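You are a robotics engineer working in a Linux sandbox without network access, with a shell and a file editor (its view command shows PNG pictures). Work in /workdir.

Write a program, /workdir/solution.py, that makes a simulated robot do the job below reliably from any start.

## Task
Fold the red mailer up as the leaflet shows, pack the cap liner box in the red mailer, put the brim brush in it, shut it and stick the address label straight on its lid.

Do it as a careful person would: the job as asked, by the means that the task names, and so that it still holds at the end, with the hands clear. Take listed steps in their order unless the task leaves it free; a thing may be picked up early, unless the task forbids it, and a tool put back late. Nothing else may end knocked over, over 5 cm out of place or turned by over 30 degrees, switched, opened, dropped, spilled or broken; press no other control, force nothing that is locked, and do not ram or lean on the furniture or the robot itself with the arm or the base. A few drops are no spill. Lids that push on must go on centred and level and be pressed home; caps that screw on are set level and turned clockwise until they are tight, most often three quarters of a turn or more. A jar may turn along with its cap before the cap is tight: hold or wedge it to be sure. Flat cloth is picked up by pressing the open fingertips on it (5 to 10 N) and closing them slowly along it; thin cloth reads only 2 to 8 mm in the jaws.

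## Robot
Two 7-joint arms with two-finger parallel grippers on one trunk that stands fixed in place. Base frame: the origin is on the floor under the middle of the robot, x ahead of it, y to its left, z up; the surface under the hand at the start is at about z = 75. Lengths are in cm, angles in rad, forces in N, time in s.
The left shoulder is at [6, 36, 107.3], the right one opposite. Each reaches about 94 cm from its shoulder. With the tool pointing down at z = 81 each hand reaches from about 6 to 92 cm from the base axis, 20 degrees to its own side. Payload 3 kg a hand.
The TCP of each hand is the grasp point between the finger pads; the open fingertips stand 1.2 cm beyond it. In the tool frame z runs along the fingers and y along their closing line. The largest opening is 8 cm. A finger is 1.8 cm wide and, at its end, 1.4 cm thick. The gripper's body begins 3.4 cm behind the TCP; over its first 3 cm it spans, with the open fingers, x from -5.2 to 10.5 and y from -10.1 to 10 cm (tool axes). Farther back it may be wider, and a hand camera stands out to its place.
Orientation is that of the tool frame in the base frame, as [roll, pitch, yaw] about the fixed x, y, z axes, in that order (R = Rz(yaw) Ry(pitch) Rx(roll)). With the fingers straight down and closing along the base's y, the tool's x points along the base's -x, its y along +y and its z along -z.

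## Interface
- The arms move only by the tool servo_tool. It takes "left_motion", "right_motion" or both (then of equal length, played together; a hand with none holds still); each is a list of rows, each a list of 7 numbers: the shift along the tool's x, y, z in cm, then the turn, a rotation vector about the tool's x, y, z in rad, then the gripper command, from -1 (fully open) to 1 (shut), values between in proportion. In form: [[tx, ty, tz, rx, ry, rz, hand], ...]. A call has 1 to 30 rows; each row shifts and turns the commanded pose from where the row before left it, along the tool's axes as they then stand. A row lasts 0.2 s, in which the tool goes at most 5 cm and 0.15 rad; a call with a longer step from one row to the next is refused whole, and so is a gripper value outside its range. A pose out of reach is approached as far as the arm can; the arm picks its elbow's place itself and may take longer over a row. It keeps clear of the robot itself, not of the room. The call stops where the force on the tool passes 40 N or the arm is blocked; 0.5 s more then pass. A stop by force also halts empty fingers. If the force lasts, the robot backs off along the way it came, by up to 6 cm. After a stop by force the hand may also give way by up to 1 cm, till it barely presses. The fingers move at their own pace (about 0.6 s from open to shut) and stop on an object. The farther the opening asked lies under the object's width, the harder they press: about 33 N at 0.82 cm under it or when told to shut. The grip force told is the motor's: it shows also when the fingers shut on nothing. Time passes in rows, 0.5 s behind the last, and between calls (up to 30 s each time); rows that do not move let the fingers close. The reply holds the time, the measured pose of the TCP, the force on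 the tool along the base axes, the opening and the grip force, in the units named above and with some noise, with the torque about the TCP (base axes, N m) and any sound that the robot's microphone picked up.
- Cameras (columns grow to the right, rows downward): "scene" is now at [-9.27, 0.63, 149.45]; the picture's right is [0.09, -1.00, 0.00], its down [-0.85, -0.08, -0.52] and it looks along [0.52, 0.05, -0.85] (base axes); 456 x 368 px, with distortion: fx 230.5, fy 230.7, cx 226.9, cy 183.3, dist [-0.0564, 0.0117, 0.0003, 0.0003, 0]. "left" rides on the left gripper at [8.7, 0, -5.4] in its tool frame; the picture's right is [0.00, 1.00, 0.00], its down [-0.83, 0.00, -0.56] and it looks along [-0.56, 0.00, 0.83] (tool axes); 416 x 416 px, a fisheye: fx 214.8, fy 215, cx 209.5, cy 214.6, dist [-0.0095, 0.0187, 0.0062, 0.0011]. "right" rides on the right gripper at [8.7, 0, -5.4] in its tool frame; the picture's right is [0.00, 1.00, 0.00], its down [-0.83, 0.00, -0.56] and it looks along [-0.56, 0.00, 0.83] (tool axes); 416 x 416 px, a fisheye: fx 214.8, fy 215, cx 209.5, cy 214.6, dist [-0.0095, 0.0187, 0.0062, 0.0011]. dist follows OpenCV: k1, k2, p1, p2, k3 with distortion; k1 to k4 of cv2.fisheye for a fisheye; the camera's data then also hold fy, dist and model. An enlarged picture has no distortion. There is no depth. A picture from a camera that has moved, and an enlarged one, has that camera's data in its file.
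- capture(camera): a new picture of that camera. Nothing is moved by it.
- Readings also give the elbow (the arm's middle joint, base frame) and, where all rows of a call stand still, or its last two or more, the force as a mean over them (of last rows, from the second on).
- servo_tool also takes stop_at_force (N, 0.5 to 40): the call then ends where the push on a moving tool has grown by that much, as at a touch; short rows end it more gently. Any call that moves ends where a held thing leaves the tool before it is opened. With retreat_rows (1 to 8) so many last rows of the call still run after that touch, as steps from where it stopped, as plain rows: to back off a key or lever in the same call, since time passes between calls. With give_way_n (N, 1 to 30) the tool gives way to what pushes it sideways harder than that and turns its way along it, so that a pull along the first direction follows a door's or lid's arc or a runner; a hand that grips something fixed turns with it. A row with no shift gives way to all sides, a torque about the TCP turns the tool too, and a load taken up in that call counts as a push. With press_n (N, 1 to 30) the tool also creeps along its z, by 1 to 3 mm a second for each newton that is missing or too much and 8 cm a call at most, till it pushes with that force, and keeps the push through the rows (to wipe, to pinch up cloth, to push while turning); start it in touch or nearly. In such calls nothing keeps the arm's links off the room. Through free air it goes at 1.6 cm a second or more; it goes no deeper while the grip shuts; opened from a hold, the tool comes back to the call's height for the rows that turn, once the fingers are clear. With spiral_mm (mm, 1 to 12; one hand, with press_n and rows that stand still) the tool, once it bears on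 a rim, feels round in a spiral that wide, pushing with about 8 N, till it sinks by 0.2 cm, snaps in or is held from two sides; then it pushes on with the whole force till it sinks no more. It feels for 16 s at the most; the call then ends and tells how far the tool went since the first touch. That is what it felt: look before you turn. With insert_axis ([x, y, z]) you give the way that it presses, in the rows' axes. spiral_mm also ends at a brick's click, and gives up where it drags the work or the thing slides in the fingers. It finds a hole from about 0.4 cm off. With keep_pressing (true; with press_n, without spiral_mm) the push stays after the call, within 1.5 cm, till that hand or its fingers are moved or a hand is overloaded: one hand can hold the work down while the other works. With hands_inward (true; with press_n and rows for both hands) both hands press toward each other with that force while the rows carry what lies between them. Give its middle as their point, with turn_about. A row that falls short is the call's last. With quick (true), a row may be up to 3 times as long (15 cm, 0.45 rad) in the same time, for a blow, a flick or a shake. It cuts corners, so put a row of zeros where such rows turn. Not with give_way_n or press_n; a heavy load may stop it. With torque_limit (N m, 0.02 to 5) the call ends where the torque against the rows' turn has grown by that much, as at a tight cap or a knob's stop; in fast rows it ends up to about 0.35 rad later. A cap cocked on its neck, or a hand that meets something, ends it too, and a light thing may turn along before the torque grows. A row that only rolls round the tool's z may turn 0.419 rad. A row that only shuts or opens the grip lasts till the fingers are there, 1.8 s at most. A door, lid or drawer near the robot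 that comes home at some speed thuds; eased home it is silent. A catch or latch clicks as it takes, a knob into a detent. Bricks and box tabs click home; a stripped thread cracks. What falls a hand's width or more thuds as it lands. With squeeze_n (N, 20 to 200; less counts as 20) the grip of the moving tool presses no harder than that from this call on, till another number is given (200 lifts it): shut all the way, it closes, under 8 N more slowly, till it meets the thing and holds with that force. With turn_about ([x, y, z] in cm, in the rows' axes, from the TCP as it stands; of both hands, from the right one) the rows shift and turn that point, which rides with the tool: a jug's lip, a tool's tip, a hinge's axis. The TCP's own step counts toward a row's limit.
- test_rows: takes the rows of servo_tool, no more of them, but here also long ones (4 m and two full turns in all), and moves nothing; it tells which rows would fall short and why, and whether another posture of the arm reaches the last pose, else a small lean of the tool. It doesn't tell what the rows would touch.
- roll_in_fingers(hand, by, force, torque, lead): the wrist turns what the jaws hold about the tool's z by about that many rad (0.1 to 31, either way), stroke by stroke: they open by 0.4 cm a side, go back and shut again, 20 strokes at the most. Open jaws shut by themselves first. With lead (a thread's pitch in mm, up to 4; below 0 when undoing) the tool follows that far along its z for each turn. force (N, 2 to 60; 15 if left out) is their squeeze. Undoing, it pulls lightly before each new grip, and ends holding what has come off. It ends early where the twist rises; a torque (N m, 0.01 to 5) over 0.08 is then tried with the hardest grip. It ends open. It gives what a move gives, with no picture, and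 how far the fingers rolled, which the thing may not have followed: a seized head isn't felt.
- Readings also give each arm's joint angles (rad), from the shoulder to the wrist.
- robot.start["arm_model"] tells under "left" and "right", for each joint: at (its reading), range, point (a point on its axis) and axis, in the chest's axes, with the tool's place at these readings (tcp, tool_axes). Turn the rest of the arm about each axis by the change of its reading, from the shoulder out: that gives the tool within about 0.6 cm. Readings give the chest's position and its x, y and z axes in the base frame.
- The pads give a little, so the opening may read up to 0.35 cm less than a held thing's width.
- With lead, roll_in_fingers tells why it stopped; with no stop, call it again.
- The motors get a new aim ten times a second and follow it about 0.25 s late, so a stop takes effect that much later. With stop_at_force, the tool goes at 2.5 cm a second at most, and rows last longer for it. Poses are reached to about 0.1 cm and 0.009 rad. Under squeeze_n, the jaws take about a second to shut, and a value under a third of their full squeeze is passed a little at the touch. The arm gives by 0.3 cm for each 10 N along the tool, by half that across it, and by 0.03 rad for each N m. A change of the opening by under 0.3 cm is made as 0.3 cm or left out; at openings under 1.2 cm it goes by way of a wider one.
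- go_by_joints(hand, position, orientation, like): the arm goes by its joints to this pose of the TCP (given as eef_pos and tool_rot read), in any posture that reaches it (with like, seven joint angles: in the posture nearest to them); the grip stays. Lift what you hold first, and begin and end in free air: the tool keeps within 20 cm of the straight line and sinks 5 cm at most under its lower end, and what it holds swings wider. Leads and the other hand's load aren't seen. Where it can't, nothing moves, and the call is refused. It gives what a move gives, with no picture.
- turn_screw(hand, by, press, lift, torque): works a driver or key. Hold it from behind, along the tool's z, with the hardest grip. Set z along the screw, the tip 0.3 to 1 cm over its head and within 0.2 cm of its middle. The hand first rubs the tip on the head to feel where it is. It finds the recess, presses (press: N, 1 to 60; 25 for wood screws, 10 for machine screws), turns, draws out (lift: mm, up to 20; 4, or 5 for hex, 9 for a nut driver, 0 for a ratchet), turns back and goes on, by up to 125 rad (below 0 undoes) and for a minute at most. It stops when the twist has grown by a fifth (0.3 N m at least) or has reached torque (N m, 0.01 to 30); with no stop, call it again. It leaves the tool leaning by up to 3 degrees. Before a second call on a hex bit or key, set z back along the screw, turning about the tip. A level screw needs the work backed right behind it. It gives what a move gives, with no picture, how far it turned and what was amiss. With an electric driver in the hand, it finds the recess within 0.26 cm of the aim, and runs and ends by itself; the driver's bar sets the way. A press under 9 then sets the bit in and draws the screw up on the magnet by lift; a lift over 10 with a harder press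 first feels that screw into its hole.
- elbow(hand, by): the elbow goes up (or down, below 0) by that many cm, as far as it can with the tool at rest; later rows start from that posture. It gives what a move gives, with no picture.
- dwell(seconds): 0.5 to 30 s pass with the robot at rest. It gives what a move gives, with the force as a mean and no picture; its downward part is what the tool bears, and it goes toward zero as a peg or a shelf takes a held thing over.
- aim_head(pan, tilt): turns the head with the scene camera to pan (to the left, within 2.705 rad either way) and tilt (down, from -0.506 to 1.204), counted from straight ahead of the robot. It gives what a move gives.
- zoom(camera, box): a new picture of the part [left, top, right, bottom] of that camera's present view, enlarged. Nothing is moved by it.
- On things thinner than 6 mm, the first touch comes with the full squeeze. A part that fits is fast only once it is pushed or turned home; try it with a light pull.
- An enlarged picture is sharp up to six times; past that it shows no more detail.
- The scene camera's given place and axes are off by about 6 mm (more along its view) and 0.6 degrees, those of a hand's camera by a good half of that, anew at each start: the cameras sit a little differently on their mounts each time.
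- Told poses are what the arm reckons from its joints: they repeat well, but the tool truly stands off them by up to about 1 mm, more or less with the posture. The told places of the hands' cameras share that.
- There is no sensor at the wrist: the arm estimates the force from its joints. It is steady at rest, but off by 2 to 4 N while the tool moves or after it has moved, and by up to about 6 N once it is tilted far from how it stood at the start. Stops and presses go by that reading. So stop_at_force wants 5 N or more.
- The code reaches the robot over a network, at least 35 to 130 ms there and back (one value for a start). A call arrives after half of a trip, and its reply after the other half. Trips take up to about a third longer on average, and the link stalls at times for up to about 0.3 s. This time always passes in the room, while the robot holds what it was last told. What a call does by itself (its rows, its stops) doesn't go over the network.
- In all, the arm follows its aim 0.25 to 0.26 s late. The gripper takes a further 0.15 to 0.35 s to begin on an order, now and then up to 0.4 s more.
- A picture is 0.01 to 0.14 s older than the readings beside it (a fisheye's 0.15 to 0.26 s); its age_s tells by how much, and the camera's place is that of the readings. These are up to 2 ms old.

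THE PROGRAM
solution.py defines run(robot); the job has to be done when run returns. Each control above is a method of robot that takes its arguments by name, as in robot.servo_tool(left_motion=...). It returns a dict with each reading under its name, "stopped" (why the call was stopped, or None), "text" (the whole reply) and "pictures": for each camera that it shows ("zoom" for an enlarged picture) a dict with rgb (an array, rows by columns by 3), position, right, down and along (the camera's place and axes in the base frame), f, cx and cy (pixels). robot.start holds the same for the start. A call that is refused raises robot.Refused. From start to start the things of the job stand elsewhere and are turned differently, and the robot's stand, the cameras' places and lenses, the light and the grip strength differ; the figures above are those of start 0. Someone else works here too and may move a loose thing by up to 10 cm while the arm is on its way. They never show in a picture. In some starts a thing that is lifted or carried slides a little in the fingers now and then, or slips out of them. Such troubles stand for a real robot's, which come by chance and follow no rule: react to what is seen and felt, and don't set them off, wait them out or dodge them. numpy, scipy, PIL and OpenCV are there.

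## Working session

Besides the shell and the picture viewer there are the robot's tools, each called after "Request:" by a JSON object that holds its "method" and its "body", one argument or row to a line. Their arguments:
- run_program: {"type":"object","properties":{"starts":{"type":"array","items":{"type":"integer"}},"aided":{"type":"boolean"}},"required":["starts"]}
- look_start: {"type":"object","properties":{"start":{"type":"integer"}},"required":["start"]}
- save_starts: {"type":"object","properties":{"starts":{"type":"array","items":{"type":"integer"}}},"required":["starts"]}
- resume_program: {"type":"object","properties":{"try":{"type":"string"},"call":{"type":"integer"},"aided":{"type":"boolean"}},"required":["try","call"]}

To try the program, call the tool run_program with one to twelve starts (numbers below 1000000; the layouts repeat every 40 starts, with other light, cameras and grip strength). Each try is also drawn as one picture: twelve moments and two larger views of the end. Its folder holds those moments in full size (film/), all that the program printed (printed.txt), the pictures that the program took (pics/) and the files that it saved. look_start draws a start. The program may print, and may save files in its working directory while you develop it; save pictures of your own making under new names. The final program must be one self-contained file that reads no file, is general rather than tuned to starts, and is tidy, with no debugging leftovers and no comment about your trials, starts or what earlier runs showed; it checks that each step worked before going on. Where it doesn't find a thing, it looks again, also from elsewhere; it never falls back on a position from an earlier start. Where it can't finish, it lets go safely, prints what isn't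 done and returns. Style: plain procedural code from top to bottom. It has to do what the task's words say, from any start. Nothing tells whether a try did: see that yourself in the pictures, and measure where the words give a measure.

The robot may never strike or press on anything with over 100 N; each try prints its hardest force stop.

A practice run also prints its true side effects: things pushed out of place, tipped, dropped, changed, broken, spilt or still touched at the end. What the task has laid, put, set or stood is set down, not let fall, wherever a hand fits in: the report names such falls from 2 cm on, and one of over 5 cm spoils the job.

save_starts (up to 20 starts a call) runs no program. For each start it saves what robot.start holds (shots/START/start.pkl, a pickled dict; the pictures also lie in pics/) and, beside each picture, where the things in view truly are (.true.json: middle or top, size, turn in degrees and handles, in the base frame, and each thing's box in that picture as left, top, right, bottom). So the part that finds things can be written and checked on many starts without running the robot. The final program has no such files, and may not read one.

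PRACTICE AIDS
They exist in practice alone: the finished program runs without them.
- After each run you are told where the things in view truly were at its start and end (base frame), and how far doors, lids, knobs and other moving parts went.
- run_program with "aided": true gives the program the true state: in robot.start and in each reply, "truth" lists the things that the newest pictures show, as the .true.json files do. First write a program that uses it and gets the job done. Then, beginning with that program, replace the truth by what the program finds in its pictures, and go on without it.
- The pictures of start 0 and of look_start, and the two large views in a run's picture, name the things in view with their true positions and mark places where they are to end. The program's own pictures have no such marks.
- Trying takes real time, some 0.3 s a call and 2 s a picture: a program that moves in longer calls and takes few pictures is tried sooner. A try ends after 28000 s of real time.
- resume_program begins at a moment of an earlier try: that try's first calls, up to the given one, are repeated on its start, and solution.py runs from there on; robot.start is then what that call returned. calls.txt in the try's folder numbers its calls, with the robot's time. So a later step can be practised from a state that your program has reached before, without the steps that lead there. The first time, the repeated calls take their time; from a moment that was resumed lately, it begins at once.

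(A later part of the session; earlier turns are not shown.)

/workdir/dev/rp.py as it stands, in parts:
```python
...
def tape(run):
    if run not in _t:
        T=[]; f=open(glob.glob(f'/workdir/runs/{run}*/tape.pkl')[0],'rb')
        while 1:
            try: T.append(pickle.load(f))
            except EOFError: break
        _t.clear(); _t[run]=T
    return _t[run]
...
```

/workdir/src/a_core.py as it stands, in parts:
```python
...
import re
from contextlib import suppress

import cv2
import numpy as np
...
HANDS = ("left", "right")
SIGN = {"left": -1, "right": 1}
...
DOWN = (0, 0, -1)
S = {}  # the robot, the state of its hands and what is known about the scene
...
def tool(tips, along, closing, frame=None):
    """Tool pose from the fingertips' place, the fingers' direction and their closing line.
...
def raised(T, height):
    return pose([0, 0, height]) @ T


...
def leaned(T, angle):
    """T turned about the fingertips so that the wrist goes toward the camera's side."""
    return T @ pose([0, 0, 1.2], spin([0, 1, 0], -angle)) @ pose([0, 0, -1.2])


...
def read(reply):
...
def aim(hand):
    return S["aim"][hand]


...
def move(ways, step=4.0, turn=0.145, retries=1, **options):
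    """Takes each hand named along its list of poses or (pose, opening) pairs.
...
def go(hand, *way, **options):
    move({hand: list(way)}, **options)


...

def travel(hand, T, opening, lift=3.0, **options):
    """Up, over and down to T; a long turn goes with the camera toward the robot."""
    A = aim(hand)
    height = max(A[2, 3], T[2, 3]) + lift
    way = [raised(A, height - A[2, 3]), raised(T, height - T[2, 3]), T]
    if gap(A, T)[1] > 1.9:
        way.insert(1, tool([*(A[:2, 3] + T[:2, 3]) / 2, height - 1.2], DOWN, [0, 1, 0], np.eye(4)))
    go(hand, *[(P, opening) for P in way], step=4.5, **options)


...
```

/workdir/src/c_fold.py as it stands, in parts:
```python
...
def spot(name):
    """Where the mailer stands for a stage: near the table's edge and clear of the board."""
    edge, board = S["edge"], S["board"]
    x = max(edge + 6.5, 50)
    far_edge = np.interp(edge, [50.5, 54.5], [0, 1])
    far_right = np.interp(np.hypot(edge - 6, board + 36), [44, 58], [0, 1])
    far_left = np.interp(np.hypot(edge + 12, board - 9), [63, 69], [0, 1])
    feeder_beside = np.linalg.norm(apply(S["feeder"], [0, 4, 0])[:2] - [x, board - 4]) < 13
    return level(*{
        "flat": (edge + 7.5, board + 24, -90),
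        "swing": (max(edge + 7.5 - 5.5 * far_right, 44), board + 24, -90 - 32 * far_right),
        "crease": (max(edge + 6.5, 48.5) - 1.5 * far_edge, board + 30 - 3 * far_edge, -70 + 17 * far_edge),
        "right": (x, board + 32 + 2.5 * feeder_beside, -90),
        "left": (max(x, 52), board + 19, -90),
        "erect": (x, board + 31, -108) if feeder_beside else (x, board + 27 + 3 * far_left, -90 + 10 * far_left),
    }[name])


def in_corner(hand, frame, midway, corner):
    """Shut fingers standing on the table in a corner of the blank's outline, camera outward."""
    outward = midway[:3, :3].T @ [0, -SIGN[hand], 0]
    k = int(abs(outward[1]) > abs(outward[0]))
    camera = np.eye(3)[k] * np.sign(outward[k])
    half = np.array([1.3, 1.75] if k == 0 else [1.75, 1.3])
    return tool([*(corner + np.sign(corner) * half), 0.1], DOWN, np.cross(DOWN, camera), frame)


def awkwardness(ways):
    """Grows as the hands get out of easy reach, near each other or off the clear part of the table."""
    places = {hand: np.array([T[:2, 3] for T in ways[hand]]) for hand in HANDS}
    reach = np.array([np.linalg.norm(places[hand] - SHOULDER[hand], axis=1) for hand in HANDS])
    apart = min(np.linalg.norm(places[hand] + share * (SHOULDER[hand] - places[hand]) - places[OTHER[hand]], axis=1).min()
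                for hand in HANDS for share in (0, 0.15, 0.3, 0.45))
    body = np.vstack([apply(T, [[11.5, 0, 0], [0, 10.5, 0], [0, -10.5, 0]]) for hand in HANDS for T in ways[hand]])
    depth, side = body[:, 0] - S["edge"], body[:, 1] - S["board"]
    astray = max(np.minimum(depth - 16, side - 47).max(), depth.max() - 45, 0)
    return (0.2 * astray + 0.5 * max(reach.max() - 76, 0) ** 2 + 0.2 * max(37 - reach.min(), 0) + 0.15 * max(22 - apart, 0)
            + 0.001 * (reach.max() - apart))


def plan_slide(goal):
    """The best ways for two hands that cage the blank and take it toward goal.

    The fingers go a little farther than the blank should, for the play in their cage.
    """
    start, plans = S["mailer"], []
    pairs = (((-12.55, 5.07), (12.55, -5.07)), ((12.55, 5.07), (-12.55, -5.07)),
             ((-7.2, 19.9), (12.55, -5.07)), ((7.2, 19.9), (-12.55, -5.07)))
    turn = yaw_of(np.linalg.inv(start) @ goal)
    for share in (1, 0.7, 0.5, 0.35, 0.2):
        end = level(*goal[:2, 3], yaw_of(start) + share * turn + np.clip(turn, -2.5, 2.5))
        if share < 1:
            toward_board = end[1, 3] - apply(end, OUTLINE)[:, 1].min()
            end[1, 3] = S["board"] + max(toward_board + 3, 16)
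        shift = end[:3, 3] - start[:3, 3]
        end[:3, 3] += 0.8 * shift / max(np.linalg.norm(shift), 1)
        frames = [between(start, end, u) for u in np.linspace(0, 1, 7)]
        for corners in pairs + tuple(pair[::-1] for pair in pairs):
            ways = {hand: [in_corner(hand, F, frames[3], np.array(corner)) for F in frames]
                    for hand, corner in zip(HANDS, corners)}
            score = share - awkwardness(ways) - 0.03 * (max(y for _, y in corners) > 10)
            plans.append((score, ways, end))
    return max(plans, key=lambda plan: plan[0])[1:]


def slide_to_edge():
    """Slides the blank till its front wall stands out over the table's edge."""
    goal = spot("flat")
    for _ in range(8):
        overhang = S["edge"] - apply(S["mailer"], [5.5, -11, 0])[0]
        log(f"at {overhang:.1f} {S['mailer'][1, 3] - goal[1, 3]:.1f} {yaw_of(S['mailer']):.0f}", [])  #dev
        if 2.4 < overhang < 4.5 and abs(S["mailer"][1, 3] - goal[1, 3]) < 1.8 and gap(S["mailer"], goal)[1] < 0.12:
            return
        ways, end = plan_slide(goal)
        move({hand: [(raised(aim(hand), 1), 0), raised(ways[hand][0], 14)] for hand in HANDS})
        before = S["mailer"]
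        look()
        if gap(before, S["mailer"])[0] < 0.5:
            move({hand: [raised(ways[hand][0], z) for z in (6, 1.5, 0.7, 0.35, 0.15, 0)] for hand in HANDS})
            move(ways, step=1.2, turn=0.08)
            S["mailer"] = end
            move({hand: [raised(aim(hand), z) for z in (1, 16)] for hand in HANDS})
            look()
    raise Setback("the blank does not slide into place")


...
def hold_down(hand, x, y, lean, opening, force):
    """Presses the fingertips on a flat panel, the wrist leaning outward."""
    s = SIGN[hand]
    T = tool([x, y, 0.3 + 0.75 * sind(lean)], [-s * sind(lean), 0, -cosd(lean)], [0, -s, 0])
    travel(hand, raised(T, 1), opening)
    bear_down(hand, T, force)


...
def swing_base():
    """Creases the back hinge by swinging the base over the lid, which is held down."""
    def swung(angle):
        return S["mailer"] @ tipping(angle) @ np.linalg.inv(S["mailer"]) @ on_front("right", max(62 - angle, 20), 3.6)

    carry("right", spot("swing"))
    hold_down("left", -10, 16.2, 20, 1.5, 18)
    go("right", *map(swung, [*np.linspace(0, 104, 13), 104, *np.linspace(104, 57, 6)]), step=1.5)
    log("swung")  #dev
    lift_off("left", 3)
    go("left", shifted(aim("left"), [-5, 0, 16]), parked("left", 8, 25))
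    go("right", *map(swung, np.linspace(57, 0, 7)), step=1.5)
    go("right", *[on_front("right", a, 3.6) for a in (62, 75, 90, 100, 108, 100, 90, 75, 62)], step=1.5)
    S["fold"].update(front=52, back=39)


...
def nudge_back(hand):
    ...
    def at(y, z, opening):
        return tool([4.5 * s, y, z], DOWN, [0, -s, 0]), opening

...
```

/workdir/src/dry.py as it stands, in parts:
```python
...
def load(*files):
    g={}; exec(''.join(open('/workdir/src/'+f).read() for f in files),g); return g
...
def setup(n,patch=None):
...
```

```bash
cd /workdir; cat dev/tr.py; python - <<'E'
import pickle,numpy as np
f=open('/workdir/runs/085_start76/tape.pkl','rb')
for i in range(60):
    n,k,r=pickle.load(f)
    if i in(55,56,57): print(i,n,r.get('right_eef_pos'),r.get('right_tool_rot'),r.get('right_wrist_force'),r.get('right_ft_torque'),r.get('stopped'), len(k['right_motion']))
E
```

```text
import pickle,sys,glob
run,a,b,names=sys.argv[1],int(sys.argv[2]),int(sys.argv[3]),sys.argv[4:]
f=open(glob.glob(f'/workdir/runs/{run}*/tape.pkl')[0],'rb'); i=0
while i<=b:
    n,k,r=pickle.load(f)
    if i>=a and n not in('capture','zoom'):
        t={x['name']:x for x in r.get('truth') or []}
        print(i,n[:5],r.get('time'),*[f"{h[0].upper()}{[round(x,1) for x in r[h+'_eef_pos']]}w{r[h+'_width']}f{[round(x) for x in r[h+'_wrist_force']]}".replace(' ','') for h in('left','right') if h+'_motion' in k or n!='servo_tool'],*[f"{t[x]['centre']}y{t[x]['yaw']}t{t[x].get('tilt')}".replace(' ','') for x in names if x in t])
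    i+=1
55 servo_tool [43.73, 9.15, 79.59] [-2.651, -0.005, -1.673] [2.4, -0.2, 4.8] [-0.06, 0.06, 0.13] None 15
56 servo_tool [46.61, 12.25, 79.59] [-2.651, -0.005, -1.225] [2.0, 0.5, 0.4] [0.0, 0.17, 0.05] stopped in row 8 (right hand): the force on the tool passed its limit at 40 N (the readings are from after the stop); the commanded pose is now the measured one 8
57 servo_tool [46.66, 12.17, 79.59] [-2.647, -0.005, -1.224] [0.6, 1.1, 3.6] [-0.11, 0.11, 0.03] None 1
```

```bash
cd /workdir; cp -r src dev/bak12; python src/dry.py | cut -c1-200; python - <<'E'
import numpy as np
t=np.loadtxt('/workdir/runs/085_start76/track.txt')
import re
c=[l.split() for l in open('/workdir/runs/085_start76/calls.txt')]
T=float([x for x in c if x[0]=='56'][0][1]); print(t[np.abs(t[:,0]-T)<6][:,[0,8,9,10,11,12,13,14]])
E
```

```text
swing_base near 31 11:-3.9(5, 4) 15:-2.4 2:-2.0 7:-1.5 14:-1.2 34:-1.1 27:-0.6
crease_back near 28 11:1.8(5, 5) 27:1.9 15:2.0 18:2.0 2:2.0 3:2.0 31:2.0
fold_ears near 40 12:-2.2(5, 5) 17:-2.2 32:-2.2 38:-2.2 39:-2.1 10:-2.0 16:-2.0
roll_side near 35 25:-4.0(5, 5) 30:-4.0 32:-3.9 17:-3.5 12:-3.3 28:-3.2 38:-3.2
latch_side near 36 25:-3.6(5, 5) 30:-3.6 32:-3.6 17:-3.2 12:-3.0 38:-2.9 10:-2.8
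erect_left near 22 25:0.1(5, 5) 28:0.2 30:0.2 8:0.2 32:0.3 33:0.6 17:0.8
erect_right near 36 11:1.6(5, 4) 14:1.6 15:1.6 18:1.6 2:1.6 27:1.6 29:1.6
crease_wing L:cap 22 6:-1.21 36:-0.8 18:-0.6 22:-0.6 24:-0.6 28:-0.6 3:-0.6
place L:lid 25 0:-1.61 1:-1.6 11:-1.6 12:-1.6 13:-1.6 14:-1.6 15:-1.6
place L:box 23 0:0.00 1:0.0 11:0.0 13:0.0 14:0.0 15:0.0 18:0.0
lift_front near 25 34:1.2(5, 1) 11:1.3 1:1.5 10:1.5 8:1.5 12:1.6 15:1.6
slide_to_edge L:cap 6 2:-1.72 29:-1.5 11:-0.5 30:-0.5 32:0.4 24:0.6
raise_side L:cap 8 18:0.11 22:0.1 24:0.1 28:0.1 3:0.1 30:0.1 31:0.1
nudge_back L:cap 8 18:-0.01 22:-0.0 24:-0.0 28:-0.0 3:-0.0 30:-0.0 31:-0.0
roll_side L:cap 8 18:0.11 22:0.1 24:0.1 28:0.1 3:0.1 30:0.1 31:0.1
place R:lid 17 10:-1.61 12:-1.6 16:-1.6 17:-1.6 19:-1.6 20:-1.6 21:-1.6
place R:box 17 10:0.00 12:0.0 16:0.0 17:0.0 19:0.0 20:0.0 21:0.0
slide_to_edge near 3 18:1.3(5, 4) 7:1.5 6:2.1
slide_to_edge R:feeder 3 9:0.12 36:0.2 7:0.3
raise_side near 2 28:2.3(5, 5) 8:2.3
nudge_back near 3 28:-0.0(1, 5) 8:-0.0 30:2.3
swing_base farR 1 10:0.7
prepare_side near 4 30:1.9(5, 5) 25:2.0 32:2.0 17:2.3
shut_lid farL 1 21:0.6
crease_front tightL 2 27:-29.7 29:-29.7
fold_ears L:cap 1 28:0.55
[[68.7    0.73   0.564  0.176  2.093 -1.229  0.532  0.508]
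 [72.2    0.775  0.559  0.124  2.096 -1.199  0.506  0.483]
 [74.6    0.7    0.637  0.12   1.995 -1.363  0.283  0.154]
 [75.4    0.702  0.637  0.117  1.993 -1.372  0.279  0.161]
 [78.5    0.7    0.637  0.119  1.995 -1.367  0.279  0.154]
 [79.9    0.7    0.637  0.119  1.995 -1.367  0.281  0.154]]
```

```bash
cd /workdir; python - <<'E'
import numpy as np,glob,sys
sys.path.insert(0,'dev'); import geo
print(geo.AM['right']['range'])
for d in sorted(glob.glob('runs/08[0-9]*/track.txt')):
    t=np.loadtxt(d)
    if t.ndim<2: continue
    s=d[5:-10]
    for h,o in(('L',1),('R',8)):
        k=t[:,o+5].argmin()
        if t[k,o+5]<0.45: s+=f" {h} t{t[k,0]:.0f} q5 {t[k,o+4]:.2f} q6 {t[k,o+5]:.2f} q7 {t[k,o+6]:.2f}"
    print(s)
E
python - <<'E'
import pickle,numpy as np
f=open('/workdir/runs/085_start76/tape.pkl','rb')
for i in range(58):
    n,k,r=pickle.load(f)
    if i in(56,): print(r['text'][:900]); print({t['name']:(t['centre'],t.get('yaw'),t.get('tilt')) for t in r['truth'] if 'mailer ' not in t['name']})
E
```

```text
[[-2.86234, 2.86234], [-1.72788, 1.72788], [-2.86234, 2.86234], [0.10472, 3.03687], [-2.86234, 2.86234], [-0.57596, 3.12414], [-3.64774, 2.07694]]
080_start13 L t233 q5 1.71 q6 -0.30 q7 -1.39 R t164 q5 -0.92 q6 -0.10 q7 0.31
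080_start33 L t239 q5 0.15 q6 -0.17 q7 0.26 R t166 q5 -1.00 q6 -0.03 q7 0.04
080_start36 L t239 q5 0.33 q6 -0.29 q7 -0.04 R t168 q5 -0.89 q6 -0.14 q7 0.23
081_start33 L t239 q5 0.15 q6 -0.17 q7 0.26 R t166 q5 -1.00 q6 -0.03 q7 0.04
082_start33 L t239 q5 0.15 q6 -0.17 q7 0.26 R t166 q5 -1.00 q6 -0.03 q7 0.04
083_start45 L t434 q5 -0.83 q6 -0.12 q7 0.36 R t199 q5 -0.95 q6 -0.22 q7 0.37
083_start46 L t289 q5 0.53 q6 -0.34 q7 -0.45 R t413 q5 2.84 q6 -0.58 q7 -2.42
083_start61 R t86 q5 -1.18 q6 0.26 q7 -0.17
083_start79 L t433 q5 -0.94 q6 -0.36 q7 0.63 R t203 q5 -1.54 q6 -0.33 q7 1.00
084_start46 L t294 q5 0.71 q6 -0.36 q7 -0.64 R t424 q5 2.87 q6 -0.58 q7 -2.43
084_start53 L t280 q5 1.33 q6 -0.12 q7 -0.89 R t400 q5 1.31 q6 -0.23 q7 -0.75
084_start61 L t87 q5 0.69 q6 0.26 q7 -1.91 R t145 q5 -1.62 q6 0.05 q7 0.51
084_start79 L t287 q5 1.89 q6 -0.43 q7 -1.47 R t407 q5 0.59 q6 -0.30 q7 -0.15
085_start101 L t161 q5 0.58 q6 -0.16 q7 -1.17 R t691 q5 -1.07 q6 0.01 q7 -0.05
085_start42 L t384 q5 0.21 q6 -0.30 q7 -0.36 R t757 q5 -1.06 q6 -0.03 q7 -0.05
085_start51 L t27 q5 0.16 q6 0.18 q7 -1.76
085_start68 L t282 q5 0.55 q6 -0.19 q7 0.02 R t734 q5 -1.66 q6 0.04 q7 0.14
085_start73 L t265 q5 0.30 q6 -0.16 q7 0.13 R t643 q5 -0.17 q6 -0.39 q7 -0.19
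085_start76 L t266 q5 0.34 q6 -0.29 q7 -0.04 R t181 q5 -1.77 q6 -0.46 q7 1.46
085_start86 L t295 q5 0.60 q6 -0.34 q7 -0.52 R t421 q5 2.85 q6 -0.57 q7 -2.26
085_start93 L t262 q5 1.71 q6 -0.29 q7 -1.37 R t382 q5 1.20 q6 -0.17 q7 -0.59
time: 74.6
left_eef_pos: [61.5, 31.87, 101.23]
left_tool_rot: [3.138, 0.005, 1.464]
left_wrist_force: [1.3, -2.1, 0.9]
left_ft_torque: [0.27, -0.01, -0.02]
left_width: 1.55
left_gripper_force: 0.1
left_joint angles: [-0.026, 0.087, 0.099, 2.119, -0.003, 0.932, -1.6]
left_elbow: [17.0, 35.5, 138.11]
right_eef_pos: [46.61, 12.25, 79.59]
right_tool_rot: [-2.651, -0.005, -1.225]
right_wrist_force: [2.0, 0.5, 0.4]
right_ft_torque: [0.0, 0.17, 0.05]
right_width: 0.26
right_gripper_force: 31.7
right_joint angles: [0.7, 0.637, 0.12, 1.995, -1.363, 0.283, 0.154]
right_elbow: [24.8, -18.89, 127.82]
right joints allow a turn about the tool's z of: [3.84, -3.84]
chest position: [0.01, 0.0, 107.31]
chest axes: [[1.0, 0.0, 0.0], [0.0, 1.0, 0.0], [0.0, 0.0, 1.0]]
head pan, tilt: [0.042, 0.864]
stops so far: 1, the hardest at 40 N
stopped in row 8 (right hand): the force on the tool passed its limit at 
{'red mailer': ([51.7, 19.7, 75.2], -70.0, 0), 'cap liner box': ([69.4, -17.5, 76.6], 90.0, 0), 'brim brush': ([76.9, -17.5, 76.7], 90.0, 0), 'address label': ([58.3, -17.6, 83.3], 90.0, 0)}
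```

```bash
cd /workdir; cat > dev/sw.py <<'E'
import sys; sys.path.insert(0,'/workdir/dev'); sys.path.insert(0,'/workdir/src')
import dry, numpy as np, itertools
def one(a):
    n,lean,dyaw,dx,dy,hx,hy=a
    g,D=dry.setup(n); S=g['S']; S.update(robot=D,at={},force={},width={},elbow={},clicks=0,load=None,tipped=False); g['read'](D.start); S.update(aim=dict(S['at']),opening=dict(S['width'])); g['survey']()
    S['mailer']=g['level'](max(S['edge']+7.5+dx,44),S['board']+24+dy,-90+dyaw)
    g['park']('left','right'); g['go']('right',(g['on_front']('right',62,3.6),0)); D.rep={}
    sw=lambda a: S['mailer']@g['tipping'](a)@np.linalg.inv(S['mailer'])@g['on_front']('right',max(62-a,20),3.6)
    g['hold_down']('left',hx,hy,lean,1.5,18); g['go']('right',*map(sw,np.linspace(0,104,13)))
    r={}
    for k,v in D.rep.items(): r[k[1]]=min(r.get(k[1],(9,))[0],v[0]),v[1]
    return a,r
if __name__=='__main__':
    from multiprocessing import Pool
    A=eval(sys.argv[1])
    for a,r in Pool(2).imap(one,list(itertools.product(*A))): print(a,' '.join(f"{k}:{v[0]}{v[1]}" for k,v in r.items()))
E
python dev/sw.py "[[11],[20,35,50],[-32,-22,-12],[-5.5,-9],[0],[-10],[16.2]]"
```

```text
(11, 20, -32, -5.5, 0, -10, 16.2) near:-3.5(5, 4)
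(11, 20, -32, -9, 0, -10, 16.2) near:-3.2(5, 4)
(11, 20, -22, -5.5, 0, -10, 16.2) near:-1.6(5, 4) farR:0.6 MISSR:-1.1q
(11, 20, -22, -9, 0, -10, 16.2) near:-1.7(5, 4)
(11, 20, -12, -5.5, 0, -10, 16.2) near:0.1(5, 4) MISSR:-5.3q
(11, 20, -12, -9, 0, -10, 16.2) near:-0.1(5, 4) MISSR:-2.1q
(11, 35, -32, -5.5, 0, -10, 16.2) L:table:-0.52 near:-0.8(5, 4)
(11, 35, -32, -9, 0, -10, 16.2) L:table:-0.52 near:0.2(5, 4)
(11, 35, -22, -5.5, 0, -10, 16.2) L:table:-0.52 farR:0.6 MISSR:-1.1q
(11, 35, -22, -9, 0, -10, 16.2) L:table:-0.52
(11, 35, -12, -5.5, 0, -10, 16.2) L:table:-0.52 MISSR:-5.3q
(11, 35, -12, -9, 0, -10, 16.2) L:table:-0.52 MISSR:-2.1q
(11, 50, -32, -5.5, 0, -10, 16.2) L:table:-2.12 near:0.0(5, 4)
(11, 50, -32, -9, 0, -10, 16.2) L:table:-2.12 near:1.2(5, 4)
(11, 50, -22, -5.5, 0, -10, 16.2) L:table:-2.12 farR:0.6 MISSR:-1.1q
(11, 50, -22, -9, 0, -10, 16.2) L:table:-2.12
(11, 50, -12, -5.5, 0, -10, 16.2) L:table:-2.12 MISSR:-5.3q
(11, 50, -12, -9, 0, -10, 16.2) L:table:-2.12 MISSR:-2.1q
```

```bash
cd /workdir; python dev/sw.py "[[11,15,2],[24],[-32,-26,-20],[-5.5,-9],[0],[-11],[16.5]]"; python dev/sw.py "[[11],[20],[-32,-24],[-5.5,-8],[-4,4],[-10],[16.2]]"
```

```text
(11, 24, -32, -5.5, 0, -11, 16.5) near:-1.8(5, 4)
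(11, 24, -32, -9, 0, -11, 16.5) near:-1.2(5, 4)
(11, 24, -26, -5.5, 0, -11, 16.5) near:-0.6(5, 4) farR:0.7
(11, 24, -26, -9, 0, -11, 16.5) near:-0.4(5, 4)
(11, 24, -20, -5.5, 0, -11, 16.5) near:0.5(5, 4) MISSR:-1.9q
(11, 24, -20, -9, 0, -11, 16.5) near:0.5(5, 4)
(15, 24, -32, -5.5, 0, -11, 16.5) near:-2.0(5, 4)
(15, 24, -32, -9, 0, -11, 16.5) near:-1.2(5, 4)
(15, 24, -26, -5.5, 0, -11, 16.5) near:-0.5(5, 4)
(15, 24, -26, -9, 0, -11, 16.5) near:-0.3(5, 4)
(15, 24, -20, -5.5, 0, -11, 16.5) near:0.7(5, 4) farR:0.5
(15, 24, -20, -9, 0, -11, 16.5) near:0.7(5, 4)
(2, 24, -32, -5.5, 0, -11, 16.5) near:-2.1(5, 4)
(2, 24, -32, -9, 0, -11, 16.5) near:-2.1(5, 4)
(2, 24, -26, -5.5, 0, -11, 16.5) near:-0.9(5, 4)
(2, 24, -26, -9, 0, -11, 16.5) near:-0.6(5, 4)
(2, 24, -20, -5.5, 0, -11, 16.5) near:-0.2(5, 4)
(2, 24, -20, -9, 0, -11, 16.5) near:0.5(5, 4)
(11, 20, -32, -5.5, -4, -10, 16.2) near:-2.3(5, 4)
(11, 20, -32, -5.5, 4, -10, 16.2) near:-4.6(5, 4) farR:0.7
(11, 20, -32, -8, -4, -10, 16.2) near:-2.2(5, 4)
(11, 20, -32, -8, 4, -10, 16.2) near:-4.2(5, 4)
(11, 20, -24, -5.5, -4, -10, 16.2) near:-1.1(5, 4)
(11, 20, -24, -5.5, 4, -10, 16.2) near:-3.2(5, 4) farR:0.7 MISSR:-2.7q
(11, 20, -24, -8, -4, -10, 16.2) near:-0.8(5, 4)
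(11, 20, -24, -8, 4, -10, 16.2) near:-3.1(5, 4) farR:0.6 MISSR:-0.8q
```

```bash
cd /workdir; python - <<'E'
p='src/c_fold.py'; s=open(p).read()
s=s.replace('''"swing": (max(edge + 7.5 - 5.5 * far_right, 44), board + 24, -90 - 32 * far_right),''','''"swing": (max(edge + 7.5 - 9 * far_right, 44), board + 24 - far_right, -90 - 23 * far_right),''')
s=s.replace('''hold_down("left", -10, 16.2, 20, 1.5, 18)''','''hold_down("left", -10.6, 16.3, 23, 1.5, 18)''')
s=s.replace("return (0.2 * astray +","return (0.6 * astray +")
open(p,'w').write(s)
E
ONLY=f python src/dry.py | cut -c1-200
cat > /tmp/sl.py <<'E'
import sys; sys.path.insert(0,'/workdir/dev'); sys.path.insert(0,'/workdir/src')
import dry, numpy as np
for n in map(int,sys.argv[1:]):
    g,D=dry.setup(n); S=g['S']; S.update(at={},force={},width={},elbow={},clicks=0); g['survey']()
    goal=g['spot']('flat'); out=f"{n}: "
    for k in range(6):
        if g['gap'](S['mailer'],goal)[0]<1.5 and g['gap'](S['mailer'],goal)[1]<0.1: break
        ways,end=g['plan_slide'](goal); Mi=np.linalg.inv(S['mailer'])
        body=np.vstack([g['apply'](T,[[11.5,0,0],[0,10.5,0],[0,-10.5,0]]) for h in ways for T in ways[h]]); depth,side=body[:,0]-S['edge'],body[:,1]-S['board']
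        out+=' '.join(f"{h[0]}({(Mi@ways[h][0])[0,3]:.0f},{(Mi@ways[h][0])[1,3]:.0f})" for h in ways)+f" aw{g['awkwardness'](ways):.2f} astray{np.minimum(depth-16,side-47).max():.1f} deep{depth.max():.0f} reach{max(np.linalg.norm(T[:2,3]-g['SHOULDER'][h]) for h in ways for T in ways[h]):.1f}; "
        S['mailer']=end
    print(out)
E
python /tmp/sl.py 2 29 11 30 32 24 7 18 31
```

```text
crease_back near 29 11:1.8(5, 5) 27:1.9 15:2.0 29:2.0 3:2.0 34:2.0 18:2.1
lift_front near 26 11:0.6(5, 4) 34:1.2 35:1.2 1:1.5 10:1.5 8:1.5 12:1.6
slide_to_edge L:cap 3 2:-1.72 29:-1.5 24:0.6
swing_base near 10 11:0.4(5, 4) 27:1.3 15:1.6 2:1.6 14:2.2 29:2.2 3:2.2
slide_to_edge near 5 32:-7.8(5, 4) 18:1.3 7:1.5 11:1.8 6:2.1
slide_to_edge R:feeder 5 6:-0.22 32:0.1 9:0.1 36:0.2 7:0.3
swing_base farR 1 10:0.7
crease_front tightL 2 27:-29.7 29:-29.7
slide_to_edge tightL 1 30:-29.8
2: l(-14,7) r(14,-7) aw2.48 astray4.1 deep33 reach74.4; 
29: l(-14,7) r(14,-7) aw1.22 astray2.0 deep30 reach69.4; 
11: l(-14,7) r(14,-7) aw0.76 astray0.0 deep35 reach71.9; l(-14,-7) r(14,7) aw0.07 astray-8.7 deep24 reach76.2; 
30: l(-14,-7) r(14,7) aw1.05 astray-7.5 deep41 reach69.8; 
32: l(14,-6) r(-9,21) aw0.12 astray-15.1 deep43 reach76.1; l(-14,7) r(14,-7) aw0.90 astray-2.5 deep31 reach58.7; l(-8,22) r(14,-7) aw0.05 astray-1.8 deep41 reach70.1; 
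24: l(-14,7) r(14,-7) aw0.03 astray-0.2 deep29 reach57.9; 
7: l(9,21) r(-14,-6) aw0.04 astray-1.0 deep23 reach74.0; l(14,6) r(-14,-6) aw0.57 astray-8.5 deep33 reach68.3; l(9,21) r(-14,-6) aw1.20 astray0.9 deep33 reach67.7; l(-14,7) r(14,-7) aw0.05 astray-0.5 deep28 reach74.1; 
18: l(-14,7) r(14,-7) aw1.01 astray0.2 deep39 reach61.8; l(-8,22) r(14,-7) aw0.33 astray-2.6 deep40 reach60.0; 
31: l(-14,7) r(14,-7) aw0.41 astray0.6 deep25 reach62.5; 
```

```bash
cd /workdir; python - <<'E'
p='src/c_fold.py'; s=open(p).read()
s=s.replace("return (0.6 * astray +","return (0.2 * astray +")
s=s.replace('''def in_corner(hand, frame, midway, corner):
    """Shut fingers standing on the table in a corner of the blank's outline, camera outward."""
    outward = midway[:3, :3].T @ [0, -SIGN[hand], 0]
    k = int(abs(outward[1]) > abs(outward[0]))
    camera = np.eye(3)[k] * np.sign(outward[k])
''','''def in_corner(frame, midway, corner, side):
    """Shut fingers standing on the table in a corner of the blank's outline, the camera to the robot's left (side 1) or right."""
    wanted = midway[:3, :3].T @ [0, side, 0]
    k = int(abs(wanted[1]) > abs(wanted[0]))
    camera = np.eye(3)[k] * np.sign(wanted[k])
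''')
s=s.replace('''        for corners in pairs + tuple(pair[::-1] for pair in pairs):
            ways = {hand: [in_corner(hand, F, frames[3], np.array(corner)) for F in frames]
                    for hand, corner in zip(HANDS, corners)}
            score = share - awkwardness(ways) - 0.03 * (max(y for _, y in corners) > 10)
''','''        for corners, sides in product(pairs + tuple(pair[::-1] for pair in pairs), ((1, -1), (-1, -1))):
            ways = {hand: [in_corner(F, frames[3], np.array(corner), side) for F in frames]
                    for hand, corner, side in zip(HANDS, corners, sides)}
            score = share - awkwardness(ways) - 0.03 * (max(y for _, y in corners) > 10) + 0.1 * sides[0]
''')
s=s.replace("[[11.5, 0, 0], [0, 10.5, 0], [0, -10.5, 0]]","[[11.5, 0, 0], [-5.5, 0, 0], [0, 10.5, 0], [0, -10.5, 0]]")
open(p,'w').write(s)
p='src/a_core.py'; s=open(p).read()
s=s.replace("from contextlib import suppress\n","from contextlib import suppress\nfrom itertools import product\n")
open(p,'w').write(s)
E
ONLY=f python src/dry.py | cut -c1-200
sed -i "s/\[\[11.5,0,0\],/[[11.5,0,0],[-5.5,0,0],/; s/f\" aw/f\" in{int(ways['left'][0][1,0]<0)} aw/" /tmp/sl.py; python /tmp/sl.py $(seq 0 39) | grep -E "in1|astray[0-9]"
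```

```text
slide_to_edge near 4 37:0.1(5, 4) 18:1.2 7:1.5 0:1.7
crease_back near 30 30:-0.0(5, 5) 11:1.7 27:1.8 18:1.9 29:1.9 3:1.9 15:2.0
lift_front near 24 34:1.2(5, 1) 11:1.4 1:1.5 10:1.5 8:1.5 15:1.6 13:1.7
slide_to_edge MISSL 4 2:-52.1q 19:-21.1 37:-16.5 29:-4.0
swing_base near 12 11:-0.4(5, 4) 27:0.9 18:1.1 3:1.4 15:1.6 29:1.7 2:2.0
slide_to_edge R:feeder 4 9:0.12 36:0.2 6:0.2 7:0.3
swing_base farR 1 10:0.7
slide_to_edge L:cap 2 32:0.42 24:0.6
crease_front tightL 2 27:-29.7 29:-29.7
crease_front near 1 30:1.6(5, 5)
0: l(-14,7) r(14,-7) in1 aw0.41 astray-3.4 deep43 reach69.6; 
2: l(-14,7) r(14,-7) in1 aw0.05 astray-0.3 deep33 reach74.4; 
3: l(-14,7) r(14,-7) in1 aw0.03 astray-3.3 deep36 reach56.1; 
4: l(-14,7) r(14,-7) in0 aw0.07 astray0.2 deep25 reach64.3; 
6: l(-14,-7) r(14,7) in1 aw0.04 astray-2.0 deep31 reach67.2; l(-14,7) r(14,-7) in1 aw0.03 astray-4.0 deep27 reach56.2; 
7: l(9,21) r(-14,-6) in0 aw0.04 astray-1.0 deep23 reach74.0; l(9,21) r(-14,-6) in0 aw0.22 astray0.9 deep28 reach61.8; l(9,21) r(-14,-6) in0 aw0.83 astray0.9 deep33 reach67.7; l(-14,7) r(14,-7) in0 aw0.05 astray-0.5 deep28 reach74.1; 
11: l(-14,-7) r(14,7) in1 aw0.20 astray-0.8 deep25 reach76.5; 
12: l(-14,7) r(14,-7) in1 aw0.03 astray-1.8 deep32 reach56.1; 
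18: l(-14,7) r(14,-7) in1 aw0.89 astray-3.5 deep39 reach61.8; 
19: l(-14,7) r(14,-7) in1 aw0.04 astray-3.2 deep32 reach65.6; 
27: l(-14,7) r(14,-7) in1 aw0.04 astray-3.3 deep37 reach65.7; 
29: l(-14,7) r(14,-7) in1 aw0.22 astray0.9 deep30 reach69.4; 
30: l(-14,7) r(14,-7) in1 aw0.03 astray-1.3 deep34 reach56.8; 
31: l(-14,7) r(14,-7) in0 aw0.16 astray0.6 deep25 reach62.5; 
32: l(-14,-7) r(14,7) in0 aw0.55 astray2.6 deep37 reach61.7; l(-14,-7) r(14,7) in0 aw0.07 astray-8.2 deep26 reach59.3; 
35: l(-14,-7) r(14,7) in1 aw0.04 astray-1.1 deep29 reach66.4; 
36: l(-14,7) r(14,-7) in0 aw0.28 astray1.2 deep25 reach64.3; 
37: l(-14,-7) r(14,7) in1 aw0.07 astray-1.6 deep29 reach59.9; l(-8,22) r(14,-7) in0 aw0.04 astray-2.7 deep40 reach64.9; 
38: l(-14,7) r(14,-7) in1 aw0.04 astray-3.4 deep41 reach65.8; 
39: l(-14,7) r(14,-7) in1 aw0.03 astray-3.5 deep38 reach58.2; 
```

```bash
cd /workdir; python - <<'E'
p='src/c_fold.py'; s=open(p).read()
s=s.replace("+ 0.1 * sides[0]","+ 0.35 * sides[0]")
s=s.replace('''        move({hand: [(raised(aim(hand), 1), 0), raised(ways[hand][0], 14)] for hand in HANDS})
''','''        move({hand: route(hand, raised(ways[hand][0], 14), 0, 0) for hand in HANDS})
''')
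open(p,'w').write(s)
p='src/a_core.py'; s=open(p).read()
s=s.replace('''def travel(hand, T, opening, lift=3.0, **options):
    """Up, over''','''def route(hand, T, opening, lift):
    """Up, over''')
s=s.replace('''    go(hand, *[(P, opening) for P in way], step=4.5, **options)
''','''    return [(P, opening) for P in way]


def travel(hand, T, opening, lift=3.0):
    go(hand, *route(hand, T, opening, lift), step=4.5)
''')
open(p,'w').write(s)
E
grep -n "travel(.*=" src/[a-d]*.py; ONLY=f python src/dry.py | cut -c1-200;  python /tmp/sl.py $(seq 0 39) | grep -E "in1|astray[1-9]"
```

```text
src/a_core.py:221:def travel(hand, T, opening, lift=3.0):
crease_back near 30 11:1.8(5, 5) 27:1.9 15:2.0 18:2.0 3:2.0 34:2.0 13:2.1
lift_front near 25 34:1.2(5, 1) 11:1.3 1:1.5 10:1.5 8:1.5 12:1.6 15:1.6
swing_base near 10 11:0.1(5, 4) 15:1.6 27:1.8 2:2.0 18:2.2 3:2.2 14:2.3
slide_to_edge near 3 18:0.1(5, 4) 6:1.5 7:1.5
slide_to_edge R:feeder 3 9:0.12 36:0.2 7:0.3
swing_base farR 1 10:0.7
slide_to_edge L:cap 4 29:-1.52 11:-0.5 32:0.4 24:0.6
crease_front tightL 2 27:-29.7 29:-29.7
0: l(-14,7) r(14,-7) in0 aw0.72 astray1.5 deep43 reach69.6; 
2: l(-14,7) r(14,-7) in1 aw0.05 astray-0.3 deep33 reach74.4; 
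3: l(-14,7) r(14,-7) in0 aw0.26 astray1.1 deep36 reach56.1; 
6: l(-14,7) r(14,-7) in0 aw0.84 astray1.3 deep42 reach67.6; 
11: l(-14,-7) r(14,7) in0 aw0.84 astray3.2 deep25 reach76.5; 
18: l(-14,7) r(14,-7) in0 aw1.13 astray1.2 deep39 reach61.8; 
19: l(-14,7) r(14,-7) in0 aw0.60 astray2.8 deep32 reach65.6; 
27: l(-14,7) r(14,-7) in0 aw0.42 astray1.9 deep37 reach65.7; 
29: l(-14,7) r(14,-7) in0 aw0.44 astray2.0 deep30 reach69.4; 
30: l(-14,7) r(14,-7) in1 aw0.03 astray-1.3 deep34 reach56.8; 
32: l(-14,-7) r(14,7) in0 aw0.55 astray2.6 deep37 reach61.7; l(-14,-7) r(14,7) in0 aw0.07 astray-8.2 deep26 reach59.3; 
35: l(-14,-7) r(14,7) in1 aw0.04 astray-1.1 deep29 reach66.4; 
36: l(-14,7) r(14,-7) in0 aw0.28 astray1.2 deep25 reach64.3; 
37: l(-14,-7) r(14,7) in0 aw0.46 astray2.0 deep30 reach59.9; l(-8,22) r(14,-7) in0 aw0.04 astray-2.7 deep40 reach64.9; 
38: l(-14,7) r(14,-7) in0 aw0.42 astray1.9 deep41 reach65.8; 
39: l(-14,7) r(14,-7) in0 aw0.48 astray2.2 deep38 reach58.2; 
```

```bash
cd /workdir; python - <<'E'
p='src/c_fold.py'; s=open(p).read()
s=s.replace("astray = max(np.minimum(depth - 16, side - 47).max(), depth.max() - 45, 0)\n    return (0.2 * astray +","astray = max(np.minimum(depth - 14, side - 47).max(), depth.max() - 45, 0)\n    return (0.2 * astray + 0.5 * max(astray - 3, 0) +")
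open(p,'w').write(s)
E
ONLY=f python src/dry.py | grep slide | cut -c1-200;  python /tmp/sl.py $(seq 0 39) | grep -E "in1|astray[3-9]"; grep -A8 "== shut" runs/085_start101/log.txt | cut -c1-200 | head -24; grep -E "!!" runs/085_start86/log.txt | cut -c1-200;  grep -A3 SETBACK runs/085_start86/log.txt | cut -c1-200
```

```text
slide_to_edge near 3 18:0.1(5, 4) 6:1.5 7:1.5
slide_to_edge R:feeder 4 32:0.12 9:0.1 36:0.2 7:0.3
slide_to_edge L:cap 1 24:0.62
2: l(-14,7) r(14,-7) in1 aw0.05 astray-0.3 deep33 reach74.4; 
11: l(-14,-7) r(14,7) in1 aw0.20 astray-0.8 deep25 reach76.5; 
29: l(-14,7) r(14,-7) in1 aw0.22 astray0.9 deep30 reach69.4; 
30: l(-14,7) r(14,-7) in1 aw0.03 astray-1.3 deep34 reach56.8; 
32: l(14,-6) r(-9,21) in0 aw0.12 astray-15.1 deep43 reach76.1; l(-14,-7) r(14,7) in1 aw0.12 astray-1.4 deep26 reach58.8; 
35: l(-14,-7) r(14,7) in1 aw0.04 astray-1.1 deep29 reach66.4; 
== shut the mailer 0 578.4
  look #360 q0.98 e[0.1,0.0]-0 Lf=89(-9) Rb=89(-9) 
[hold] #365 R[7.8,0.2,7.2] f[1,-2,16] w7.0 d[-0.01,-0.08]0.2 
  !! 366 left hand out of reach, approached as far as the arm can row 10 (row 10: the arm is stretched; short by 1.8 cm and 0.0 rad)
SETBACK #366 a hand could not go its way move:196 < go:203 < shut_lid:1403 < carry_out:1692
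[state] #366 L[-1.2,17.6,14.9] f[1,-0,-1] w2.98 R[7.8,0.1,7.2] f[0,-2,18] w7.0 d[-0.01,-0.08]-0.8 
  !! 368 left hand out of reach, approached as far as the arm can row 1 (row 1: the arm is stretched; short by 0.8 cm and 0.0 rad)
  !! 371 left hand out of reach, approached as far as the arm can row 1 (row 1: the arm is stretched; short by 1.2 cm and 0.0 rad)
  look #379 q0.97 e[0.1,-0.0]0 Lf=89(-10) Rb=89(-10) 
--
== shut the mailer 1 624.9
  look #389 q0.97 e[0.1,-0.0]1 Lf=89(-10) Rb=89(-10) 
[hold] #394 R[7.7,0.2,7.2] f[0,-1,16] w7.0 d[-0.05,-0.09]-0.6 
  !! 395 left hand out of reach, approached as far as the arm can row 10 (row 10: the arm is stretched; short by 1.2 cm and 0.0 rad)
[l65] #398 L[0.6,-1.3,7.6] f[2,-2,1] w5.6 R[7.8,0.2,7.2] f[2,-2,17] w6.97 d[-0.05,-0.09]-0.6 lid=66 tuck=111 
[press] #400 L[0.5,-3.5,6.2] f[-1,-1,8] w7.45 R[7.8,0.2,7.2] f[2,-1,17] w6.97 d[-0.05,-0.09]-0.6 lid=92 tuck=88 
  look #407 q0.98 e[0.1,0.0]1 lid=92(-7) Lf=89(-10) Lb=89(-9) Rb=90(-12) 
== stick the label on 0 666.9
  look #411 q0.99 e[0.1,-0.0]1 lid=92(-7) Lf=89(-10) Lb=89(-11) Rb=90(-11) 
  !! 263 right hand out of reach, approached as far as the arm can row 3 (row 3: joint 5, 6 at its end (1 is at the shoulder); short by 0.3 cm and 0.07 rad)
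  !! 265 right hand out of reach, approached as far as the arm can row 2 (row 2: joint 5, 6 at its end (1 is at the shoulder); short by 0.5 cm and 0.0 rad)
  !! 269 right hand out of reach, approached as far as the arm can row 1 (row 1: joint 5, 6 at its end (1 is at the shoulder); short by 2.5 cm and 0.0 rad)
SETBACK #263 a hand could not go its way move:196 < park:244 < erect_right:1307 < carry_out:1692
[state] #263 L[-3.5,4.9,19.0] f[-0,0,-2] w0.29 R[13.8,6.8,19.2] f[-2,-0,-1] w1.3 d[-0.01,-0.02]0.5 Rw=92 
  !! 265 right hand out of reach, approached as far as the arm can row 2 (row 2: joint 5, 6 at its end (1 is at the shoulder); short by 0.5 cm and 0.0 rad)
  !! 269 right hand out of reach, approached as far as the arm can row 1 (row 1: joint 5, 6 at its end (1 is at the shoulder); short by 2.5 cm and 0.0 rad)
```

```bash
cd /workdir; python - <<'E'
import numpy as np,glob,sys,re
for d in sorted(glob.glob('runs/08[45]*/')):
    t=np.loadtxt(d+'track.txt'); s=d[5:-1]+' '
    for l in open(d+'log.txt'):
        if l.startswith('== '):
            T=float(l.split()[-1]); k=np.searchsorted(t[:,0],T)-1
            for h,o in(('L',1),('R',8)):
                q=t[k,o:o+7]
                if np.abs(q[[0,2,4]]).max()>1.0: s+=f"| {' '.join(l.split()[1:4])} {h}{np.round(q[[0,1,2,4]],1)}"
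    print(s)
t=np.loadtxt('runs/085_start68/track.txt'); print(t[(t[:,0]>560)&(t[:,0]<680)][::2,[0,8,9,10,11,12,13,14]].round(1))
E
```

```text
084_start46 
084_start53 | roll the right L[ 0.9 -0.5 -1.  -0.6]| fold the lid's L[ 0.9 -0.5 -1.1 -0.5]| crease the tuck L[ 0.9 -0.4 -1.1 -0.5]| pack the cap L[ 2.1  0.4 -2.2  0.4]
084_start61 
084_start79 | fold the right R[-0.4  0.4  1.1 -0.4]| roll the left R[-0.5  0.4  1.3 -0.6]| roll the right L[ 1.3 -1.  -1.3 -1. ]| roll the right R[-0.8  0.4  1.6 -0.6]| fold the lid's L[ 1.3 -1.  -1.3 -1. ]| fold the lid's R[-0.6  0.1  1.3 -0.1]| crease the tuck L[ 1.3 -0.9 -1.2 -1. ]| crease the tuck R[-0.6  0.1  1.2 -0.2]| pack the cap L[ 1.3 -0.9 -1.2 -0.9]| pack the cap R[-0.6  0.1  1.3 -0.2]| put the brim R[-0.6  0.2  1.3 -0.2]| shut the mailer R[-0.7  0.2  1.4 -0.2]| stick the label R[-0.7  0.2  1.4 -0.2]
085_start101 
085_start42 
085_start51 
085_start68 | fold the right R[-0.9  0.3  1.4 -0.4]| roll the left R[-0.9 -0.5  1.5  0.6]| put the brim R[ 1.6 -0.2 -1.1 -0.2]
085_start73 
085_start76 | roll the left R[-0.2  0.4  1.1 -0.4]| fold the lid's L[ 1.  -0.2 -1.1 -0.2]| crease the tuck L[ 1.1 -0.2 -1.2 -0.2]| pack the cap L[ 1.7  0.5 -1.8  0.6]| put the brim L[ 1.7  0.5 -1.8  0.6]
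085_start86 
085_start93 | roll the right L[ 0.9 -0.5 -1.1 -0.6]| fold the lid's L[ 0.9 -0.5 -1.1 -0.6]| crease the tuck L[ 0.9 -0.5 -1.1 -0.5]| pack the cap L[ 2.1  0.4 -2.2  0.4]| put the brim L[ 1.8  0.7 -1.9  0.8]| shut the mailer L[ 1.7  0.9 -1.8  0.9]| stick the label L[ 1.7  0.7 -1.9  0.8]
[[ 5.619e+02  1.000e+00  5.000e-01 -9.000e-01  2.500e+00  1.700e+00
   7.000e-01 -2.800e+00]
 [ 5.670e+02  1.500e+00  5.000e-01 -8.000e-01  2.100e+00  5.000e-01
   6.000e-01 -1.100e+00]
 [ 5.723e+02  1.400e+00  7.000e-01 -6.000e-01  2.100e+00  6.000e-01
   5.000e-01 -1.200e+00]
 [ 5.756e+02  1.500e+00  5.000e-01 -8.000e-01  2.100e+00  4.000e-01
   6.000e-01 -1.100e+00]
 [ 5.790e+02  1.500e+00  5.000e-01 -8.000e-01  1.700e+00  4.000e-01
   1.100e+00 -1.000e+00]
 [ 5.877e+02  1.600e+00 -2.000e-01 -1.100e+00  2.500e+00 -2.000e-01
   8.000e-01 -8.000e-01]
 [ 5.923e+02  1.300e+00 -6.000e-01 -9.000e-01  2.600e+00 -5.000e-01
   1.000e+00 -8.000e-01]
 [ 5.961e+02  1.300e+00 -4.000e-01 -1.200e+00  2.800e+00 -6.000e-01
   6.000e-01 -8.000e-01]
 [ 6.028e+02  2.400e+00 -4.000e-01 -2.400e+00  2.700e+00 -1.100e+00
   3.000e-01 -5.000e-01]
 [ 6.072e+02  1.400e+00 -3.000e-01 -1.300e+00  2.800e+00 -6.000e-01
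   6.000e-01 -8.000e-01]
 [ 6.139e+02  2.900e+00 -1.300e+00 -1.900e+00  1.900e+00 -1.500e+00
   1.200e+00 -0.000e+00]
 [ 6.167e+02  2.900e+00 -1.300e+00 -1.900e+00  1.900e+00 -1.600e+00
   1.200e+00  0.000e+00]
 [ 6.200e+02  2.800e+00 -1.200e+00 -1.700e+00  1.900e+00 -1.400e+00
   1.300e+00 -0.000e+00]
 [ 6.228e+02  2.900e+00 -1.100e+00 -1.600e+00  1.700e+00 -1.200e+00
   1.500e+00 -1.000e-01]
 [ 6.256e+02  2.900e+00 -1.100e+00 -1.600e+00  1.700e+00 -1.200e+00
   1.500e+00 -1.000e-01]
 [ 6.280e+02  2.900e+00 -1.000e+00 -1.600e+00  1.700e+00 -1.000e+00
   1.500e+00 -2.000e-01]
 [ 6.397e+02  3.000e-01 -1.000e-01  2.000e-01  2.100e+00  0.000e+00
   1.100e+00 -1.200e+00]
 [ 6.533e+02 -2.000e-01 -4.000e-01 -5.000e-01  2.500e+00 -2.000e-01
   1.000e+00 -2.100e+00]
 [ 6.615e+02  3.000e-01 -1.000e-01  2.000e-01  2.500e+00  0.000e+00
   8.000e-01 -1.000e+00]
 [ 6.721e+02 -0.000e+00  6.000e-01  4.000e-01  2.200e+00  1.700e+00
   1.100e+00  3.000e-01]
 [ 6.748e+02 -0.000e+00  7.000e-01  4.000e-01  2.200e+00  1.700e+00
   1.100e+00  3.000e-01]
 [ 6.790e+02 -0.000e+00  7.000e-01  4.000e-01  2.200e+00  1.700e+00
   1.100e+00  3.000e-01]]
```

```bash
cd /workdir; python - <<'E'
p='src/c_fold.py'; s=open(p).read()
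s=s.replace("else (x, board + 27 + 3 * far_left, -90 + 10 * far_left)","else (x - 0.5 * far_left, board + 27 + 3 * far_left, -90 + 18 * far_left)")
s=s.replace("return tool([4.5 * s, y, z], DOWN, [0, -s, 0]), opening","return leaned(tool([4.5 * s, y, z], DOWN, [0, -s, 0]), 15), opening")
open(p,'w').write(s)
E
ONLY=e,w,p,s,l python src/dry.py | cut -c1-200; cat dev/v20.py | head -30; ls runs | grep -c . ; ls runs/*/tape.pkl | wc -l; df -h /workdir | tail -1
```

```text
fold_ears near 40 12:-2.2(5, 5) 32:-2.2 17:-2.1 19:-2.1 38:-2.1 10:-2.0 16:-2.0
roll_side near 32 30:-4.0(5, 5) 25:-3.9 32:-3.9 17:-3.4 12:-3.2 28:-3.2 38:-3.1
latch_side near 36 25:-3.6(5, 5) 30:-3.6 32:-3.6 17:-3.1 12:-2.9 38:-2.8 10:-2.7
erect_left near 22 25:0.1(5, 5) 28:0.2 30:0.2 8:0.2 32:0.3 33:0.6 17:0.8
erect_right near 36 11:1.6(5, 4) 14:1.6 15:1.6 18:1.6 2:1.6 27:1.6 29:1.6
crease_wing L:cap 22 6:-1.21 36:-0.8 18:-0.6 22:-0.6 24:-0.6 28:-0.6 3:-0.6
place L:lid 25 0:-1.61 1:-1.6 11:-1.6 12:-1.6 13:-1.6 14:-1.6 15:-1.6
place L:box 23 0:0.00 1:0.0 11:0.0 13:0.0 14:0.0 15:0.0 18:0.0
raise_side L:cap 8 18:0.11 22:0.1 24:0.1 28:0.1 3:0.1 30:0.1 31:0.1
nudge_back L:cap 8 18:-0.01 22:-0.0 24:-0.0 28:-0.0 3:-0.0 30:-0.0 31:-0.0
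roll_side L:cap 8 18:0.11 22:0.1 24:0.1 28:0.1 3:0.1 30:0.1 31:0.1
place R:lid 17 10:-1.61 12:-1.6 16:-1.6 17:-1.6 19:-1.6 20:-1.6 21:-1.6
place R:box 17 10:0.00 12:0.0 16:0.0 17:0.0 19:0.0 20:0.0 21:0.0
raise_side near 2 28:2.3(5, 5) 8:2.3
prepare_side near 5 25:1.9(5, 5) 30:1.9 32:1.9 17:2.4 12:2.5
fold_ears L:cap 1 28:-0.25
from rp import *
import re
g['say']=lambda *a:print(' ',*a)
for run,idx in (('083_start45',(336,368,392,396)),('083_start79',(348,399,403)),('084_start79',None),('084_start53',None)):
    calibrate(run); T=tape(run)
    for i in idx or [i for i in range(300,len(T)-1) if T[i][0]=='capture' and T[i-1][0]=='dwell' and T[i+1][0]=='zoom']:
        v=view(run,i); S['mailer']=g['true_mailer']()
        if np.linalg.norm(v['frame'][:2,3]-S['mailer'][:2,3])>12: continue
        g['overlook']=lambda *a:v; print(run,i,end=''); g['packed']('brush','left')
g['say']=lambda *a:None
g['found']=lambda n,s,T:print('label',round(s,2),(np.linalg.inv(g['true_thing']('label'))@T)[:3,3].round(2),round(g['yaw_of'](np.linalg.inv(g['true_thing']('label'))@T),1))
for run in ('083_start45','083_start46','083_start61','083_start79','084_start53','084_start79'):
    calibrate(run); print(run)
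    for l in open(glob.glob(f'/workdir/runs/{run}*/log.txt')[0]):
        m=re.match(r'  found #(\d+) label q(\S+)',l)
        if not m: continue
        i=int(m[1]); T=tape(run); print(' ',i,m[2],end=' ')
        if T[i-2][0]=='capture':
            V=[view(run,k) for k in (i-2,i-1,i)]; S['mailer']=g['true_mailer']()
            P,s=g['match'](V,g['LABEL'],g['RED'],g['raised'](g['label_place'](),0.2),4,20); print('lid',end=' '); g['found'](0,s,P)
        else:
            V=[view(run,k) for k in (i-1,i) if T[k][0] in('capture','zoom')]
            if i<30: L=g['true_thing']('label')
            S['feeder']=g['pose']([3,-4,0])@L; g['find_label'](V,12)
110
34
/dev/vda        252G  4.2G   77G   6% /
```

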